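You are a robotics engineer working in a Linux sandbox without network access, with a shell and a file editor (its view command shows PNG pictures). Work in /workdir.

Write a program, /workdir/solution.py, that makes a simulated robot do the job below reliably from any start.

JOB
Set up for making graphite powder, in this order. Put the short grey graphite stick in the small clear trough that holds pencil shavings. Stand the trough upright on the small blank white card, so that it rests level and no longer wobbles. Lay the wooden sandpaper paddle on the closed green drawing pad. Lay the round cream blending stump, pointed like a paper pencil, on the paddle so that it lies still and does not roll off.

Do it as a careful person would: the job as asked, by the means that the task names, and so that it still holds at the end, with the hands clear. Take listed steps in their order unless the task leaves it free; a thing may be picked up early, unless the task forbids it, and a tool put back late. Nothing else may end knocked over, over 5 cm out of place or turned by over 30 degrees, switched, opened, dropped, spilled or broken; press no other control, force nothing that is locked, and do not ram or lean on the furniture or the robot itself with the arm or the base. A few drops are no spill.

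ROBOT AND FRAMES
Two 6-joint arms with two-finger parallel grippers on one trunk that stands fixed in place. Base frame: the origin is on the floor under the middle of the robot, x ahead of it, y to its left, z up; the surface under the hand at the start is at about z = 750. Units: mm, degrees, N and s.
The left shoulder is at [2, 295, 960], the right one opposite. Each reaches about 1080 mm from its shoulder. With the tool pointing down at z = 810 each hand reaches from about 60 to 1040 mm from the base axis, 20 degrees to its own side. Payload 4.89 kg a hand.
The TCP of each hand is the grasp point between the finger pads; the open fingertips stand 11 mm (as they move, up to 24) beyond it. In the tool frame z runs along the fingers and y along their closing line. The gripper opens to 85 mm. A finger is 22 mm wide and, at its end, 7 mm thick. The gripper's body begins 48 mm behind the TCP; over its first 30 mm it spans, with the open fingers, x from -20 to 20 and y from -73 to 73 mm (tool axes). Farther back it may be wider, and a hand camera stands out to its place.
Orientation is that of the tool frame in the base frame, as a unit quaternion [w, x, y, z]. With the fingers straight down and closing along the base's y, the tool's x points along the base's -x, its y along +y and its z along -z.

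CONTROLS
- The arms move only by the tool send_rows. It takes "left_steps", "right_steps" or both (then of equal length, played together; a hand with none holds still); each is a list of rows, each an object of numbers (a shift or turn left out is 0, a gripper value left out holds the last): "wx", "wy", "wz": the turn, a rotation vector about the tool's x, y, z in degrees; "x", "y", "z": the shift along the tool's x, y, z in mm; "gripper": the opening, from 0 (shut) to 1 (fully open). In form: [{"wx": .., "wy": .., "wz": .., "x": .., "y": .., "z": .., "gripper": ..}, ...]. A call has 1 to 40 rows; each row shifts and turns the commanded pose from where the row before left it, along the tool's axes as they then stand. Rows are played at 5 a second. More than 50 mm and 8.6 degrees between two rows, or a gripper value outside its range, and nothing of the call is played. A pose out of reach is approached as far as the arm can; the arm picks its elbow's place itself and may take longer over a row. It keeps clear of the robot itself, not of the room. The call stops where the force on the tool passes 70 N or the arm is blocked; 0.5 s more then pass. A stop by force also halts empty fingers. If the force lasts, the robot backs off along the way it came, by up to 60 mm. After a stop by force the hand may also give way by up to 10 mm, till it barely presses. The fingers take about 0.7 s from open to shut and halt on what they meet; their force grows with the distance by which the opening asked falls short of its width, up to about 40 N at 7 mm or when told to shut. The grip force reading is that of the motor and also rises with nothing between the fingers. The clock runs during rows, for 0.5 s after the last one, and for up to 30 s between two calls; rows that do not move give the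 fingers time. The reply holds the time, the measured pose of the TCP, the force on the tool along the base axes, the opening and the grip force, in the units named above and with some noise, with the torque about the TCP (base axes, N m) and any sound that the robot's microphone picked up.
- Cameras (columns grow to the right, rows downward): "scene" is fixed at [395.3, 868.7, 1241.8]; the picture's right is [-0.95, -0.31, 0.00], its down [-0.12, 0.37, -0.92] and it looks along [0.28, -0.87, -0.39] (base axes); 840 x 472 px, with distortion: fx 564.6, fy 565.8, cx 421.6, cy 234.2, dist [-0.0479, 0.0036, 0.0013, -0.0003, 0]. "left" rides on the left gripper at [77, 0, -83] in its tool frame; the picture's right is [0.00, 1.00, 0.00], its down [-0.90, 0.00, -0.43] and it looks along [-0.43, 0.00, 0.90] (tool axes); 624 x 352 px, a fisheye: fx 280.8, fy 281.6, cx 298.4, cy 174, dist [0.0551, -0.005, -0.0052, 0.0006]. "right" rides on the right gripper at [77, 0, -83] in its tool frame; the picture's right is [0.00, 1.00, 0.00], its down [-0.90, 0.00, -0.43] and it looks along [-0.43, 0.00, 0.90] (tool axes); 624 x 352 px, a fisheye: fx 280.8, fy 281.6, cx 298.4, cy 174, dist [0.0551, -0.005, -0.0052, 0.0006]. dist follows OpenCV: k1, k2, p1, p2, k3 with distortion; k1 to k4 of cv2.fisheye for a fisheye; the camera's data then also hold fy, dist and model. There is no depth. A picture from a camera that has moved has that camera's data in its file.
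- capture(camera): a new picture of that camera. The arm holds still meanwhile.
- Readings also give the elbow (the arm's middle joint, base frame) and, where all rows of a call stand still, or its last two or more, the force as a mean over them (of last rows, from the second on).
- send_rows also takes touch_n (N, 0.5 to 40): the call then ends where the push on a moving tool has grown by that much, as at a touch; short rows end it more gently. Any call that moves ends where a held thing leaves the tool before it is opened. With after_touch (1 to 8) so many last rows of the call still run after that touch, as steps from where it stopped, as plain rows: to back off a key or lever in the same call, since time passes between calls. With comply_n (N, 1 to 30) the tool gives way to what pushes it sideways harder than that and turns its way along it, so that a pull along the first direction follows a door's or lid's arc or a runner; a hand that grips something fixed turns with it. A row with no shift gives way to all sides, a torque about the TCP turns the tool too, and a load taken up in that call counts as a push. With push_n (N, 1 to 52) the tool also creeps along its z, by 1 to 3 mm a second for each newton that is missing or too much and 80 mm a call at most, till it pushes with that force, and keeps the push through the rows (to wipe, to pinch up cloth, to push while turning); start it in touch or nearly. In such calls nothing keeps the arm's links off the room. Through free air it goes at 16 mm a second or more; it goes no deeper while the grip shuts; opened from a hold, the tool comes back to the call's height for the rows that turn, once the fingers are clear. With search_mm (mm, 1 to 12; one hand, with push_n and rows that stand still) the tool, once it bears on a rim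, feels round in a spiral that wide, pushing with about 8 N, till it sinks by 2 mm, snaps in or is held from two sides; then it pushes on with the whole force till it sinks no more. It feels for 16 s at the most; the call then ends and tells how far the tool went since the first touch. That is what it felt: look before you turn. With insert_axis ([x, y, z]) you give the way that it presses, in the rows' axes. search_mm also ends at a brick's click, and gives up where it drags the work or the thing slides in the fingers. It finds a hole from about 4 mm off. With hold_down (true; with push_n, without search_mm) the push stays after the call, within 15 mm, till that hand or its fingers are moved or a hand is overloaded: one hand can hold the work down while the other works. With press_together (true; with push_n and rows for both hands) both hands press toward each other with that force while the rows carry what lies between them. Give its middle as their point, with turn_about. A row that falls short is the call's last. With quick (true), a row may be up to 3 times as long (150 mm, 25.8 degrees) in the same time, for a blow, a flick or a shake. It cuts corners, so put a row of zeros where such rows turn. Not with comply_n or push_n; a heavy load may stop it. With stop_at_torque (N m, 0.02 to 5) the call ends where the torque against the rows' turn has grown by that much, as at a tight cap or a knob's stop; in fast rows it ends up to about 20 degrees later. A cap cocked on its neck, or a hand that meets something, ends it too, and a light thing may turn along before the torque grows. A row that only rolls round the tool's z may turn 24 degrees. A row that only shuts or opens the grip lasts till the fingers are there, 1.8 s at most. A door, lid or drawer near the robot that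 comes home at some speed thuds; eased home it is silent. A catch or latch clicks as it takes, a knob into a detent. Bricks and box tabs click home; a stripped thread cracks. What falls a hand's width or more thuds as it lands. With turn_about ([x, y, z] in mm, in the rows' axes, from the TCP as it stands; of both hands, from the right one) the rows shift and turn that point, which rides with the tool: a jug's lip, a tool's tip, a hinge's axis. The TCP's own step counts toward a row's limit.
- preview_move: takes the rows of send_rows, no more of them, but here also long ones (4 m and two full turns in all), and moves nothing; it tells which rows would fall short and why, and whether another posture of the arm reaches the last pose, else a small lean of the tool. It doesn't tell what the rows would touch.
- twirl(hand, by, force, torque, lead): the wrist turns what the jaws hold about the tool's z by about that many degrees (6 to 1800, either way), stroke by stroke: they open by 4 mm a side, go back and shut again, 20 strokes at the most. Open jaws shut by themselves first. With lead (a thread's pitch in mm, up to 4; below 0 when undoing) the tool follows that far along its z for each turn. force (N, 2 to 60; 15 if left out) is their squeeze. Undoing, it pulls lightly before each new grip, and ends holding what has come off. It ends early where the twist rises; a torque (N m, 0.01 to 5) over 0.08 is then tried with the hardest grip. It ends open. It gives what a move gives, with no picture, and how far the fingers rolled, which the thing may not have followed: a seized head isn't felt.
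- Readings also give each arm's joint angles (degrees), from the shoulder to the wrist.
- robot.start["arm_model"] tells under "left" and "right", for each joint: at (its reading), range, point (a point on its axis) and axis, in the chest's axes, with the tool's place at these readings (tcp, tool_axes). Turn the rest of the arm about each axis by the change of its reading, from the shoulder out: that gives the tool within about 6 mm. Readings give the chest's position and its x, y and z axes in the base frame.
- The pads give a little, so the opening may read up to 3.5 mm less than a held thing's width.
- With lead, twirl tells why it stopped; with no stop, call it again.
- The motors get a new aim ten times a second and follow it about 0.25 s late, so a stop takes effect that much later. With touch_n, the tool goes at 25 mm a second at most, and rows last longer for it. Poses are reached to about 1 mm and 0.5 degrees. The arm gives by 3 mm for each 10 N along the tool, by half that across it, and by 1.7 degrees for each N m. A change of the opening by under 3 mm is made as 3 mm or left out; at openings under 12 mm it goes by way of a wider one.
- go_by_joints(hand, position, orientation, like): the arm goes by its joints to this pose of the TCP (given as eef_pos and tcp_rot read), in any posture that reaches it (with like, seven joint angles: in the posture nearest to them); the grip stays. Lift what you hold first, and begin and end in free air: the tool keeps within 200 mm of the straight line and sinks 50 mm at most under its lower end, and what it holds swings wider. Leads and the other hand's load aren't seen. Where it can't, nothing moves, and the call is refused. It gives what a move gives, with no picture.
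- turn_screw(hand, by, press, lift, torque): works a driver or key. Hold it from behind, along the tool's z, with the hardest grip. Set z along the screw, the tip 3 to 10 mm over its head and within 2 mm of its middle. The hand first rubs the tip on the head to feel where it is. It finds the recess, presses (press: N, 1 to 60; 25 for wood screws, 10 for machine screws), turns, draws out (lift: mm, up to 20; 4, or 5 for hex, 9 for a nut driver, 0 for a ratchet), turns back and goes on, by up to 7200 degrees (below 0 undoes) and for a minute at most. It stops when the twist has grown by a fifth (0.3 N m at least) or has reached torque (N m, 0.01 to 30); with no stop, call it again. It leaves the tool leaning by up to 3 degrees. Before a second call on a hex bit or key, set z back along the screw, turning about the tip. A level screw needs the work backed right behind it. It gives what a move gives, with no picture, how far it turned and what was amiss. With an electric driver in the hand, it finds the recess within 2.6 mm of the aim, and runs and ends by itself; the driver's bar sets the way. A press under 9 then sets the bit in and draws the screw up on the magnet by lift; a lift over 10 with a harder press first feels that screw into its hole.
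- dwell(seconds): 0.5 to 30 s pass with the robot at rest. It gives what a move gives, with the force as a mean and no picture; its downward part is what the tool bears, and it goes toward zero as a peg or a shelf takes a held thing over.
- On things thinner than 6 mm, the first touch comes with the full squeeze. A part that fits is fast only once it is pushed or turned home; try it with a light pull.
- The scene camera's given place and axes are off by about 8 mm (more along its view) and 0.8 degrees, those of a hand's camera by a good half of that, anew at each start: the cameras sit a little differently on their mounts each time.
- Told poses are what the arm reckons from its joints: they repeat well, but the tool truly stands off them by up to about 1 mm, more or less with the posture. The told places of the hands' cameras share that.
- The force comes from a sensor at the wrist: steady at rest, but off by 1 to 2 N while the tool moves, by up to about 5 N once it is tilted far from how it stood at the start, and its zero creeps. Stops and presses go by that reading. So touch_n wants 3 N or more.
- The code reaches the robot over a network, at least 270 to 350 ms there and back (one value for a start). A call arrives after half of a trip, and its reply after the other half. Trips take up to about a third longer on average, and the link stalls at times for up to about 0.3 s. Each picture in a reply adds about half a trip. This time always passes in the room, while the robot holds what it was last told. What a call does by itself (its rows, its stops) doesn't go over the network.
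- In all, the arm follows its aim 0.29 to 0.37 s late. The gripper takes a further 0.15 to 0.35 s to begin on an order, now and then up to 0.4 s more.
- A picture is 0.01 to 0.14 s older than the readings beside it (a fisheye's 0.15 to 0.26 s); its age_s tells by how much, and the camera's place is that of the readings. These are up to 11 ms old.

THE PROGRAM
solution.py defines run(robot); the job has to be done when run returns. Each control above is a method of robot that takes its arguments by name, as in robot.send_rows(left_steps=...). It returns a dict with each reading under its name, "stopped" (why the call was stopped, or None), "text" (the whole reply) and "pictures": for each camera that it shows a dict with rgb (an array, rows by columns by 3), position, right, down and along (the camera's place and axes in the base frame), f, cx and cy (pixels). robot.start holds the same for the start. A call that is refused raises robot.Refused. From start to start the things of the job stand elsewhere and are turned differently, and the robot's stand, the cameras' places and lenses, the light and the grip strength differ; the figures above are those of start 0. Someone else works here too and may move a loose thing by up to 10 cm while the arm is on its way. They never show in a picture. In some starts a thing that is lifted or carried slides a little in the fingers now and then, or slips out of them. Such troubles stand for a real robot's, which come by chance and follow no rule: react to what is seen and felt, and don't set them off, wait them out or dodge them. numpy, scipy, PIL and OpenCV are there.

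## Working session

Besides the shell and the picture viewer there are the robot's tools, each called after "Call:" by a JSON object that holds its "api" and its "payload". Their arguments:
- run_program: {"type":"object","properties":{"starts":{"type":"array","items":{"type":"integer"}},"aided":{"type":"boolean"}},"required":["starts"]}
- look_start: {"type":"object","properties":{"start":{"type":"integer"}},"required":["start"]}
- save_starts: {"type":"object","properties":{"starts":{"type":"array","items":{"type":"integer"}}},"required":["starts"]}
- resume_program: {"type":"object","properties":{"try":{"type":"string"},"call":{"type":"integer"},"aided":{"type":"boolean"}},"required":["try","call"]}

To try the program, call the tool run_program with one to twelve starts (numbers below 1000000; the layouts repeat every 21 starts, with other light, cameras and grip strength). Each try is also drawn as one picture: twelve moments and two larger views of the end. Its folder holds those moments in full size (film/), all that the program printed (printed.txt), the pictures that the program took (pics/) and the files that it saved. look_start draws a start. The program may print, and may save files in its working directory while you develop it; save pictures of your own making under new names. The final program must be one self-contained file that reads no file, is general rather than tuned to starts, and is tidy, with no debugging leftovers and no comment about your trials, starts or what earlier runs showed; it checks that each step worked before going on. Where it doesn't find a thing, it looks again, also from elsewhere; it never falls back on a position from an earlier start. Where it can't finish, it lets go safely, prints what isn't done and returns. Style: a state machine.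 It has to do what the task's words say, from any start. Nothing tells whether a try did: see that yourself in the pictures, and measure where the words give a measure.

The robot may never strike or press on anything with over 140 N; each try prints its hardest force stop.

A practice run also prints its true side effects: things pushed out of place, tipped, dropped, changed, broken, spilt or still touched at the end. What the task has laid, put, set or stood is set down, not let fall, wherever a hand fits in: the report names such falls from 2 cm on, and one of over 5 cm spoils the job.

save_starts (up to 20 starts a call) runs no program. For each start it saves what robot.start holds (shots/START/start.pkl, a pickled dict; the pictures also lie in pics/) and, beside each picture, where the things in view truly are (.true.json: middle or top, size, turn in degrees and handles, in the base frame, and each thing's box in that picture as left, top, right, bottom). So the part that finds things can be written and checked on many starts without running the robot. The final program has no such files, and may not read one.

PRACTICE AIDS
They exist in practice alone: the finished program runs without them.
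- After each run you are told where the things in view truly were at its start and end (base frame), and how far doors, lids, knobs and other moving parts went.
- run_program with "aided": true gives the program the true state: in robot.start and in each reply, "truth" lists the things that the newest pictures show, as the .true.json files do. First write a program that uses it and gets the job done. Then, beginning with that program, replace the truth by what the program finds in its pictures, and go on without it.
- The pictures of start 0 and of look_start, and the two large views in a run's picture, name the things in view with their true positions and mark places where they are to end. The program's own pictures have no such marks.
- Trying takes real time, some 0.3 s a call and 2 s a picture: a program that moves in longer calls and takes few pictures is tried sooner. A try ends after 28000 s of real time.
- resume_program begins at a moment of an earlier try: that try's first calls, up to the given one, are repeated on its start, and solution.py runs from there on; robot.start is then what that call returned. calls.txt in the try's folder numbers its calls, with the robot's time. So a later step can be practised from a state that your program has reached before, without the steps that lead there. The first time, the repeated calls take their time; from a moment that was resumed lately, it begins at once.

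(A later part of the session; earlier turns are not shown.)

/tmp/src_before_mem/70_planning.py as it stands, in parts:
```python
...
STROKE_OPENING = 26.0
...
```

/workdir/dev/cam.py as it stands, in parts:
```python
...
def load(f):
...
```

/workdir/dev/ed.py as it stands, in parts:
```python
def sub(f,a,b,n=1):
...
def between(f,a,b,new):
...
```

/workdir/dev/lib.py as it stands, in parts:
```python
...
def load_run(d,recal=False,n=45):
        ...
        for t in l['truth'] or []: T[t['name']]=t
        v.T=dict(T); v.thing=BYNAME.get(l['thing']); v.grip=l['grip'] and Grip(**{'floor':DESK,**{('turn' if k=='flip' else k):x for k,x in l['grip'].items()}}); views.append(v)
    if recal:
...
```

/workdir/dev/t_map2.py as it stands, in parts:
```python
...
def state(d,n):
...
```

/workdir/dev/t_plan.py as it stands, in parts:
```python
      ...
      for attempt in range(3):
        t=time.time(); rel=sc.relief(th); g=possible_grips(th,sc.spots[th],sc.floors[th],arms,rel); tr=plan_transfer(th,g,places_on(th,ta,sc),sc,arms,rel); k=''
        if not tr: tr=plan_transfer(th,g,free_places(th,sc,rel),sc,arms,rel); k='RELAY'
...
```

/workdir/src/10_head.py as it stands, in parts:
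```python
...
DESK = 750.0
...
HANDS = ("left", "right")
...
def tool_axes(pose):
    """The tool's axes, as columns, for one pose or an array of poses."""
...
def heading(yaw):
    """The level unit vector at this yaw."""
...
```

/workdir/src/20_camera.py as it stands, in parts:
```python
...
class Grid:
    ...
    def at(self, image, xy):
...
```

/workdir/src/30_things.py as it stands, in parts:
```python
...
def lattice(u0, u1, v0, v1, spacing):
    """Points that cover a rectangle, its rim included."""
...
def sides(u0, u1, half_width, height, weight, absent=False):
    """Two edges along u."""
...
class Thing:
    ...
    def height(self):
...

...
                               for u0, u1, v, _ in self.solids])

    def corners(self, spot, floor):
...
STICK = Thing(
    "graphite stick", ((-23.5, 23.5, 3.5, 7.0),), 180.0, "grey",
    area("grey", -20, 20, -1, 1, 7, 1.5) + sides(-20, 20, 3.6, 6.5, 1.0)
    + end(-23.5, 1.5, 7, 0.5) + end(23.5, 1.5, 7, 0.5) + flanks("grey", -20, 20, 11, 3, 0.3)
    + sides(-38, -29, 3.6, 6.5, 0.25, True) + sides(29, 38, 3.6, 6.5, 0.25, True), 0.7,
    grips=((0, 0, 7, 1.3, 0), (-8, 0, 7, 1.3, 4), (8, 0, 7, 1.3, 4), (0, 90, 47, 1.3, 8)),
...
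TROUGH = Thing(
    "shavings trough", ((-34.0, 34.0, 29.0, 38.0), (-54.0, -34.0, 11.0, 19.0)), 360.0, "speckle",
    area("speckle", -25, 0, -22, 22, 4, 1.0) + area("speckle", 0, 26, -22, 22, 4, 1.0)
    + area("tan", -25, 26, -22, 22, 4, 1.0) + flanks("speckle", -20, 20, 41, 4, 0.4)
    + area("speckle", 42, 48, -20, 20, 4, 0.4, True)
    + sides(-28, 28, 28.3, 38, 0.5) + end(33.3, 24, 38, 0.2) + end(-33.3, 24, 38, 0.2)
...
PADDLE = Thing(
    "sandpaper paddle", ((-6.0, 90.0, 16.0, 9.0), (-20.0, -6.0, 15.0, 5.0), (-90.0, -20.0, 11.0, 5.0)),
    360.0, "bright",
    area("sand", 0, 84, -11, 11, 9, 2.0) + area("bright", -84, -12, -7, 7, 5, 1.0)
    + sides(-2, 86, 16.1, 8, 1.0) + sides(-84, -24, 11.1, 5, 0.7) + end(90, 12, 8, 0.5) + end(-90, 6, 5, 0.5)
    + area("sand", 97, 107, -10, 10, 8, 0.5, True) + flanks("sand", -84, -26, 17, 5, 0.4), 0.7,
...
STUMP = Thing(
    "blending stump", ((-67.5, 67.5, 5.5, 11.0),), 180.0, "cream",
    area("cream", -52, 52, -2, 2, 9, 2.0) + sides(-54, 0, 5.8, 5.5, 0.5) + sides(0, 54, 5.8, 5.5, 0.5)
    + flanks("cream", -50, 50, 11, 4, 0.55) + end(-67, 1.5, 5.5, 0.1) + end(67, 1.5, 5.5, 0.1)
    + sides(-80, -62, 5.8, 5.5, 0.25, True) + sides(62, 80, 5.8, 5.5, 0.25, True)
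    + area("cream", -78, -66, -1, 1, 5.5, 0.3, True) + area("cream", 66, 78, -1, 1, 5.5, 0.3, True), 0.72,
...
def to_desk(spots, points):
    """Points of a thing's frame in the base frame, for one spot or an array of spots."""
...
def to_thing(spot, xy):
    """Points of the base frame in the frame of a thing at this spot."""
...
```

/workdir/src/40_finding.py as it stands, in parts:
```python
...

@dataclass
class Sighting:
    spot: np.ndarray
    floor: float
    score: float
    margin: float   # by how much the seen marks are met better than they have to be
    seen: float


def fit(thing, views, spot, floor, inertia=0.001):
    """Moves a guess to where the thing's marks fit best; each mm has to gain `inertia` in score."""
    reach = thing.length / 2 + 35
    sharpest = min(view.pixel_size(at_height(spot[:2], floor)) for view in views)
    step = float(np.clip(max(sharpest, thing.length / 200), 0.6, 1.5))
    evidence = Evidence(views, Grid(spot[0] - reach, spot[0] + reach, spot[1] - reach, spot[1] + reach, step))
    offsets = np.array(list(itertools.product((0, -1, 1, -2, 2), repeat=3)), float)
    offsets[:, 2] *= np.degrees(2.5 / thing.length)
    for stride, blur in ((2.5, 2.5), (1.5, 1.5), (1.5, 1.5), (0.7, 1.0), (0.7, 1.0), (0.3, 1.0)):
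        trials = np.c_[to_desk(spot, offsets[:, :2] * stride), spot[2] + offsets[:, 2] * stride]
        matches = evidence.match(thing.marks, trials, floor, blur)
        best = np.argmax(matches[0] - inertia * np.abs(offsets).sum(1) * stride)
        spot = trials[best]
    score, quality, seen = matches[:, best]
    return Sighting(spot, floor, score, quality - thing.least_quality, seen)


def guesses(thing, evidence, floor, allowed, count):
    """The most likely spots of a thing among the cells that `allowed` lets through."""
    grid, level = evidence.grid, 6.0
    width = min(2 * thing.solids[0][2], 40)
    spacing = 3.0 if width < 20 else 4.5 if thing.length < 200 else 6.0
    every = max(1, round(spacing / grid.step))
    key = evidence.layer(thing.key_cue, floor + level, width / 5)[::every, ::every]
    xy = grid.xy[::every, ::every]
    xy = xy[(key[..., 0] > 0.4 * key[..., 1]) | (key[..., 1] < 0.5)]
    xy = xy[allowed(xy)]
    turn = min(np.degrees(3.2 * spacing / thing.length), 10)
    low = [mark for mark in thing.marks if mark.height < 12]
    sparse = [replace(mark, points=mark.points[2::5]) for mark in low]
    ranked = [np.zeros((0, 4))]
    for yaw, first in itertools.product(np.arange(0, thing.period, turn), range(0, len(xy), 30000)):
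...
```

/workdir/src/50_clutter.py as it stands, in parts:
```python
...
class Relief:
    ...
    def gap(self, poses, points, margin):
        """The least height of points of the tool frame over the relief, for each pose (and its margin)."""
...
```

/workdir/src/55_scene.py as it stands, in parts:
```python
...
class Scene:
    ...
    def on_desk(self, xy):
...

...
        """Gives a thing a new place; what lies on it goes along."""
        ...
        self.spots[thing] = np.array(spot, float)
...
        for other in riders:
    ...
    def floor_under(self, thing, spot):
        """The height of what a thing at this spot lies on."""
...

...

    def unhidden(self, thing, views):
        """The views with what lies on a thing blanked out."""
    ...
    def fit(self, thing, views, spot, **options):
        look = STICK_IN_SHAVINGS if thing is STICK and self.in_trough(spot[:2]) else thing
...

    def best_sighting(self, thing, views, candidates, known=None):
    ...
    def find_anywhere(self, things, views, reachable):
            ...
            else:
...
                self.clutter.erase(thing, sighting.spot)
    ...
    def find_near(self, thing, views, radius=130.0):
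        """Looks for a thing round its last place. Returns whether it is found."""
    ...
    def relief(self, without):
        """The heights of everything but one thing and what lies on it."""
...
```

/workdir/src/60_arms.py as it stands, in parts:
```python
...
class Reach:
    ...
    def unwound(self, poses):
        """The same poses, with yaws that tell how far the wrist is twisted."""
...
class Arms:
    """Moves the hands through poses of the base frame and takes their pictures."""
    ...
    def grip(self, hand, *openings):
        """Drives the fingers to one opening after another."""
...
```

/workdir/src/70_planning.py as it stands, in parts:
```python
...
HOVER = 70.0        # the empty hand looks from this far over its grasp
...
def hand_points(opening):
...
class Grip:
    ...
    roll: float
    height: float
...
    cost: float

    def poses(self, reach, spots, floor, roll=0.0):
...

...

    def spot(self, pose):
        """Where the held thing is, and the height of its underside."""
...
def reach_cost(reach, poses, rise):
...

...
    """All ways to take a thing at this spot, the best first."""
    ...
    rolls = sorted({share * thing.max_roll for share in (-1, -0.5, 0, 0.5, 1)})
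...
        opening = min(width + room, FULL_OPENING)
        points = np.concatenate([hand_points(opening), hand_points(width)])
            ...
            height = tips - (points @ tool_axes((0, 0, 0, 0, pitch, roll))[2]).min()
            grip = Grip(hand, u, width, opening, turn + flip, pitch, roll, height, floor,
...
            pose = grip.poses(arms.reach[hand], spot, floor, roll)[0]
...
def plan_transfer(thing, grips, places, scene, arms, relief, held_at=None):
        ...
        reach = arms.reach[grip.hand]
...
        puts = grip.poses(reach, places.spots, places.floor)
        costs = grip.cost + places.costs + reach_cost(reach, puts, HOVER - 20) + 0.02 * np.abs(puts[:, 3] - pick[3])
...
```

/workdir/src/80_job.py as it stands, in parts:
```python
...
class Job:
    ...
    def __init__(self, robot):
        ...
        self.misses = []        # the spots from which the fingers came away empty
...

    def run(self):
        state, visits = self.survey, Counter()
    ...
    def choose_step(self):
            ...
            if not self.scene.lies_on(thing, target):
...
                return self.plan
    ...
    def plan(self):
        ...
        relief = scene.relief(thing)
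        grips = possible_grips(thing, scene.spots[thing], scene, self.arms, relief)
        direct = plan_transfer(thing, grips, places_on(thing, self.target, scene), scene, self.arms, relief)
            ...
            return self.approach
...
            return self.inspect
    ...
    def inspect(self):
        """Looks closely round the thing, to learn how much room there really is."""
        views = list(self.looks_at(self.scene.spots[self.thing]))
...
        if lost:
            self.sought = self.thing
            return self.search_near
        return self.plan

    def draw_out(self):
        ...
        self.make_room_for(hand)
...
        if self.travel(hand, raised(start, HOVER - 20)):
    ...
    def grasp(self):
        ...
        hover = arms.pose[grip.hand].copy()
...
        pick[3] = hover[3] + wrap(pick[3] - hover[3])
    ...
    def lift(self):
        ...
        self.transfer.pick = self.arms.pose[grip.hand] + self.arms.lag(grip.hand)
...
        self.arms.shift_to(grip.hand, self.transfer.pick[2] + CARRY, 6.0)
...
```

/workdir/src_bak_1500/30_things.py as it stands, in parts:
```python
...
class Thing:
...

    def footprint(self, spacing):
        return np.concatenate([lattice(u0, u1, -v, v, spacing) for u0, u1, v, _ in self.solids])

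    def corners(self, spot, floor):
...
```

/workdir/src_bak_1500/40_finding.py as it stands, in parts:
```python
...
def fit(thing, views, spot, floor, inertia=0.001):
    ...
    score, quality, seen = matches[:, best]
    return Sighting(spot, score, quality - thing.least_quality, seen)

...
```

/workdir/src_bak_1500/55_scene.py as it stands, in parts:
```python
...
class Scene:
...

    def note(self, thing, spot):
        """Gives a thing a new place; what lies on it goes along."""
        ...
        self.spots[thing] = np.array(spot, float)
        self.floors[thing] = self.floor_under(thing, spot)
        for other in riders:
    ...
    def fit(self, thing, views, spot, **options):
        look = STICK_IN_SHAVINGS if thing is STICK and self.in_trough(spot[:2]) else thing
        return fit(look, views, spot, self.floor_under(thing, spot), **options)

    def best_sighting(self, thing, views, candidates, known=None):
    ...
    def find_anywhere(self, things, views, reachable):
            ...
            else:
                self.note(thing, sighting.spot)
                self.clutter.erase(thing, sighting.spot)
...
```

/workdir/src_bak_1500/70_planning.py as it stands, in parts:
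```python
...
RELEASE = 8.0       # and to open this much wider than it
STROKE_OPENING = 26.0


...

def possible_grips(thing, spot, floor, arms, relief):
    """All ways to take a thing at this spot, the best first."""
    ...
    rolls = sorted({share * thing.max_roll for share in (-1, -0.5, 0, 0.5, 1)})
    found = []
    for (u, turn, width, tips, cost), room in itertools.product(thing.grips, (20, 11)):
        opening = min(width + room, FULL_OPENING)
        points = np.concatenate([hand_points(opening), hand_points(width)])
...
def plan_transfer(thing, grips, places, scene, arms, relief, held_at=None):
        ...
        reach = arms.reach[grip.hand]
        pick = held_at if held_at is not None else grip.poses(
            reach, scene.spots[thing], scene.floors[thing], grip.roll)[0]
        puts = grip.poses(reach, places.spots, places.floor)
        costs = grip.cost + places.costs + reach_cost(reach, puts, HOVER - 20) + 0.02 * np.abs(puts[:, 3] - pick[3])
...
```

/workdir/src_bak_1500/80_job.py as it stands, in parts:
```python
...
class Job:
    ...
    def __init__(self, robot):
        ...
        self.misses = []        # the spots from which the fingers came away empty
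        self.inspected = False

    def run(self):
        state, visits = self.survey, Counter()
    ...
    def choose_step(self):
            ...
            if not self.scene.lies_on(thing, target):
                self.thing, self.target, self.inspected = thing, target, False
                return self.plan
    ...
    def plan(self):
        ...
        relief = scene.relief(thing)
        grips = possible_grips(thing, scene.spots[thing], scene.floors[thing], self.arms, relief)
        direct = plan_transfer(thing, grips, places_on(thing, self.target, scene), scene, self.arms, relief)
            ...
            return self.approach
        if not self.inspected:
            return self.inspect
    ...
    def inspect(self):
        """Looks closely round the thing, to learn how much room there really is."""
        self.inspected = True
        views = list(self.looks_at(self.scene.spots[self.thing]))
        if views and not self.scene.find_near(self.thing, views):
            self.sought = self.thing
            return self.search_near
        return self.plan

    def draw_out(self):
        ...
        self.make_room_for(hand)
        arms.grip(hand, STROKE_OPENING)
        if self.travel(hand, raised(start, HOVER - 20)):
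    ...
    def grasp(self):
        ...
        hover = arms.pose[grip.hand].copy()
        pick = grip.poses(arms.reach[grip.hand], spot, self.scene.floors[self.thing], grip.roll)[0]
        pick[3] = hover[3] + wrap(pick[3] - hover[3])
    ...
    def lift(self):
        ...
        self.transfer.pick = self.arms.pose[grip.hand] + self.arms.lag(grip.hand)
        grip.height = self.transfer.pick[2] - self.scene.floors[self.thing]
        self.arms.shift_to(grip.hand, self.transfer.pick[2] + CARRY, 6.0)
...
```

View /workdir/view/a.png

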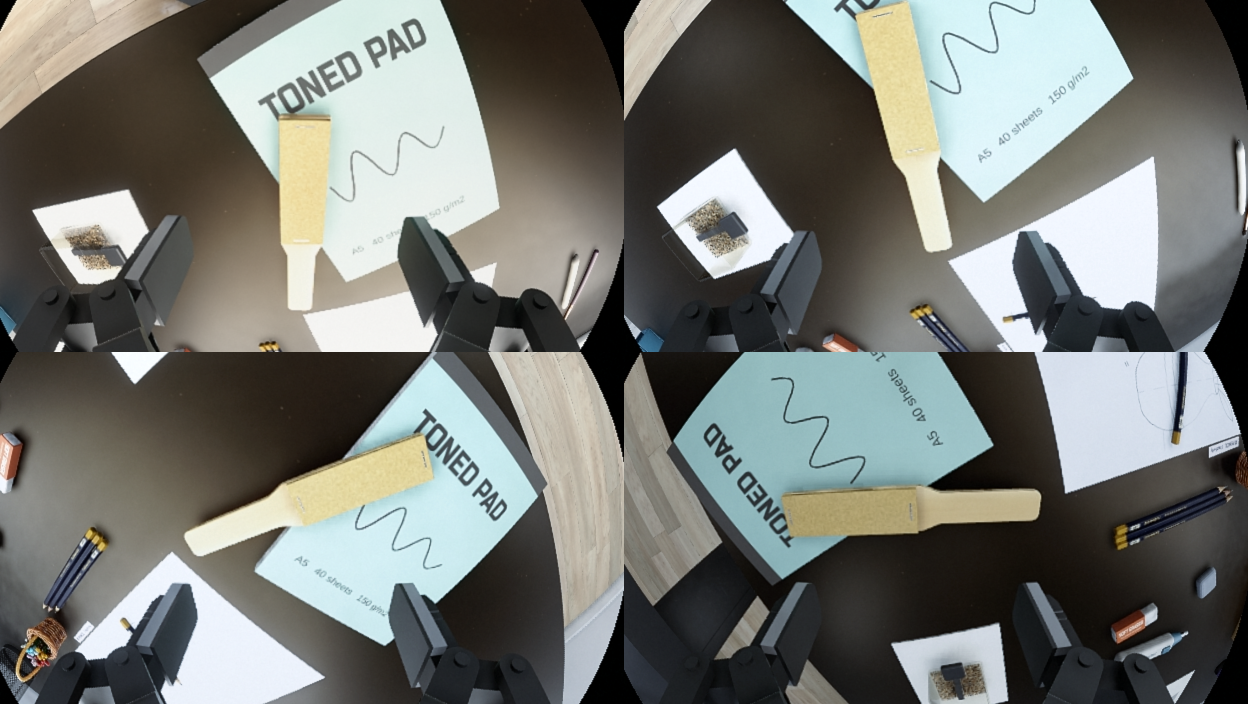

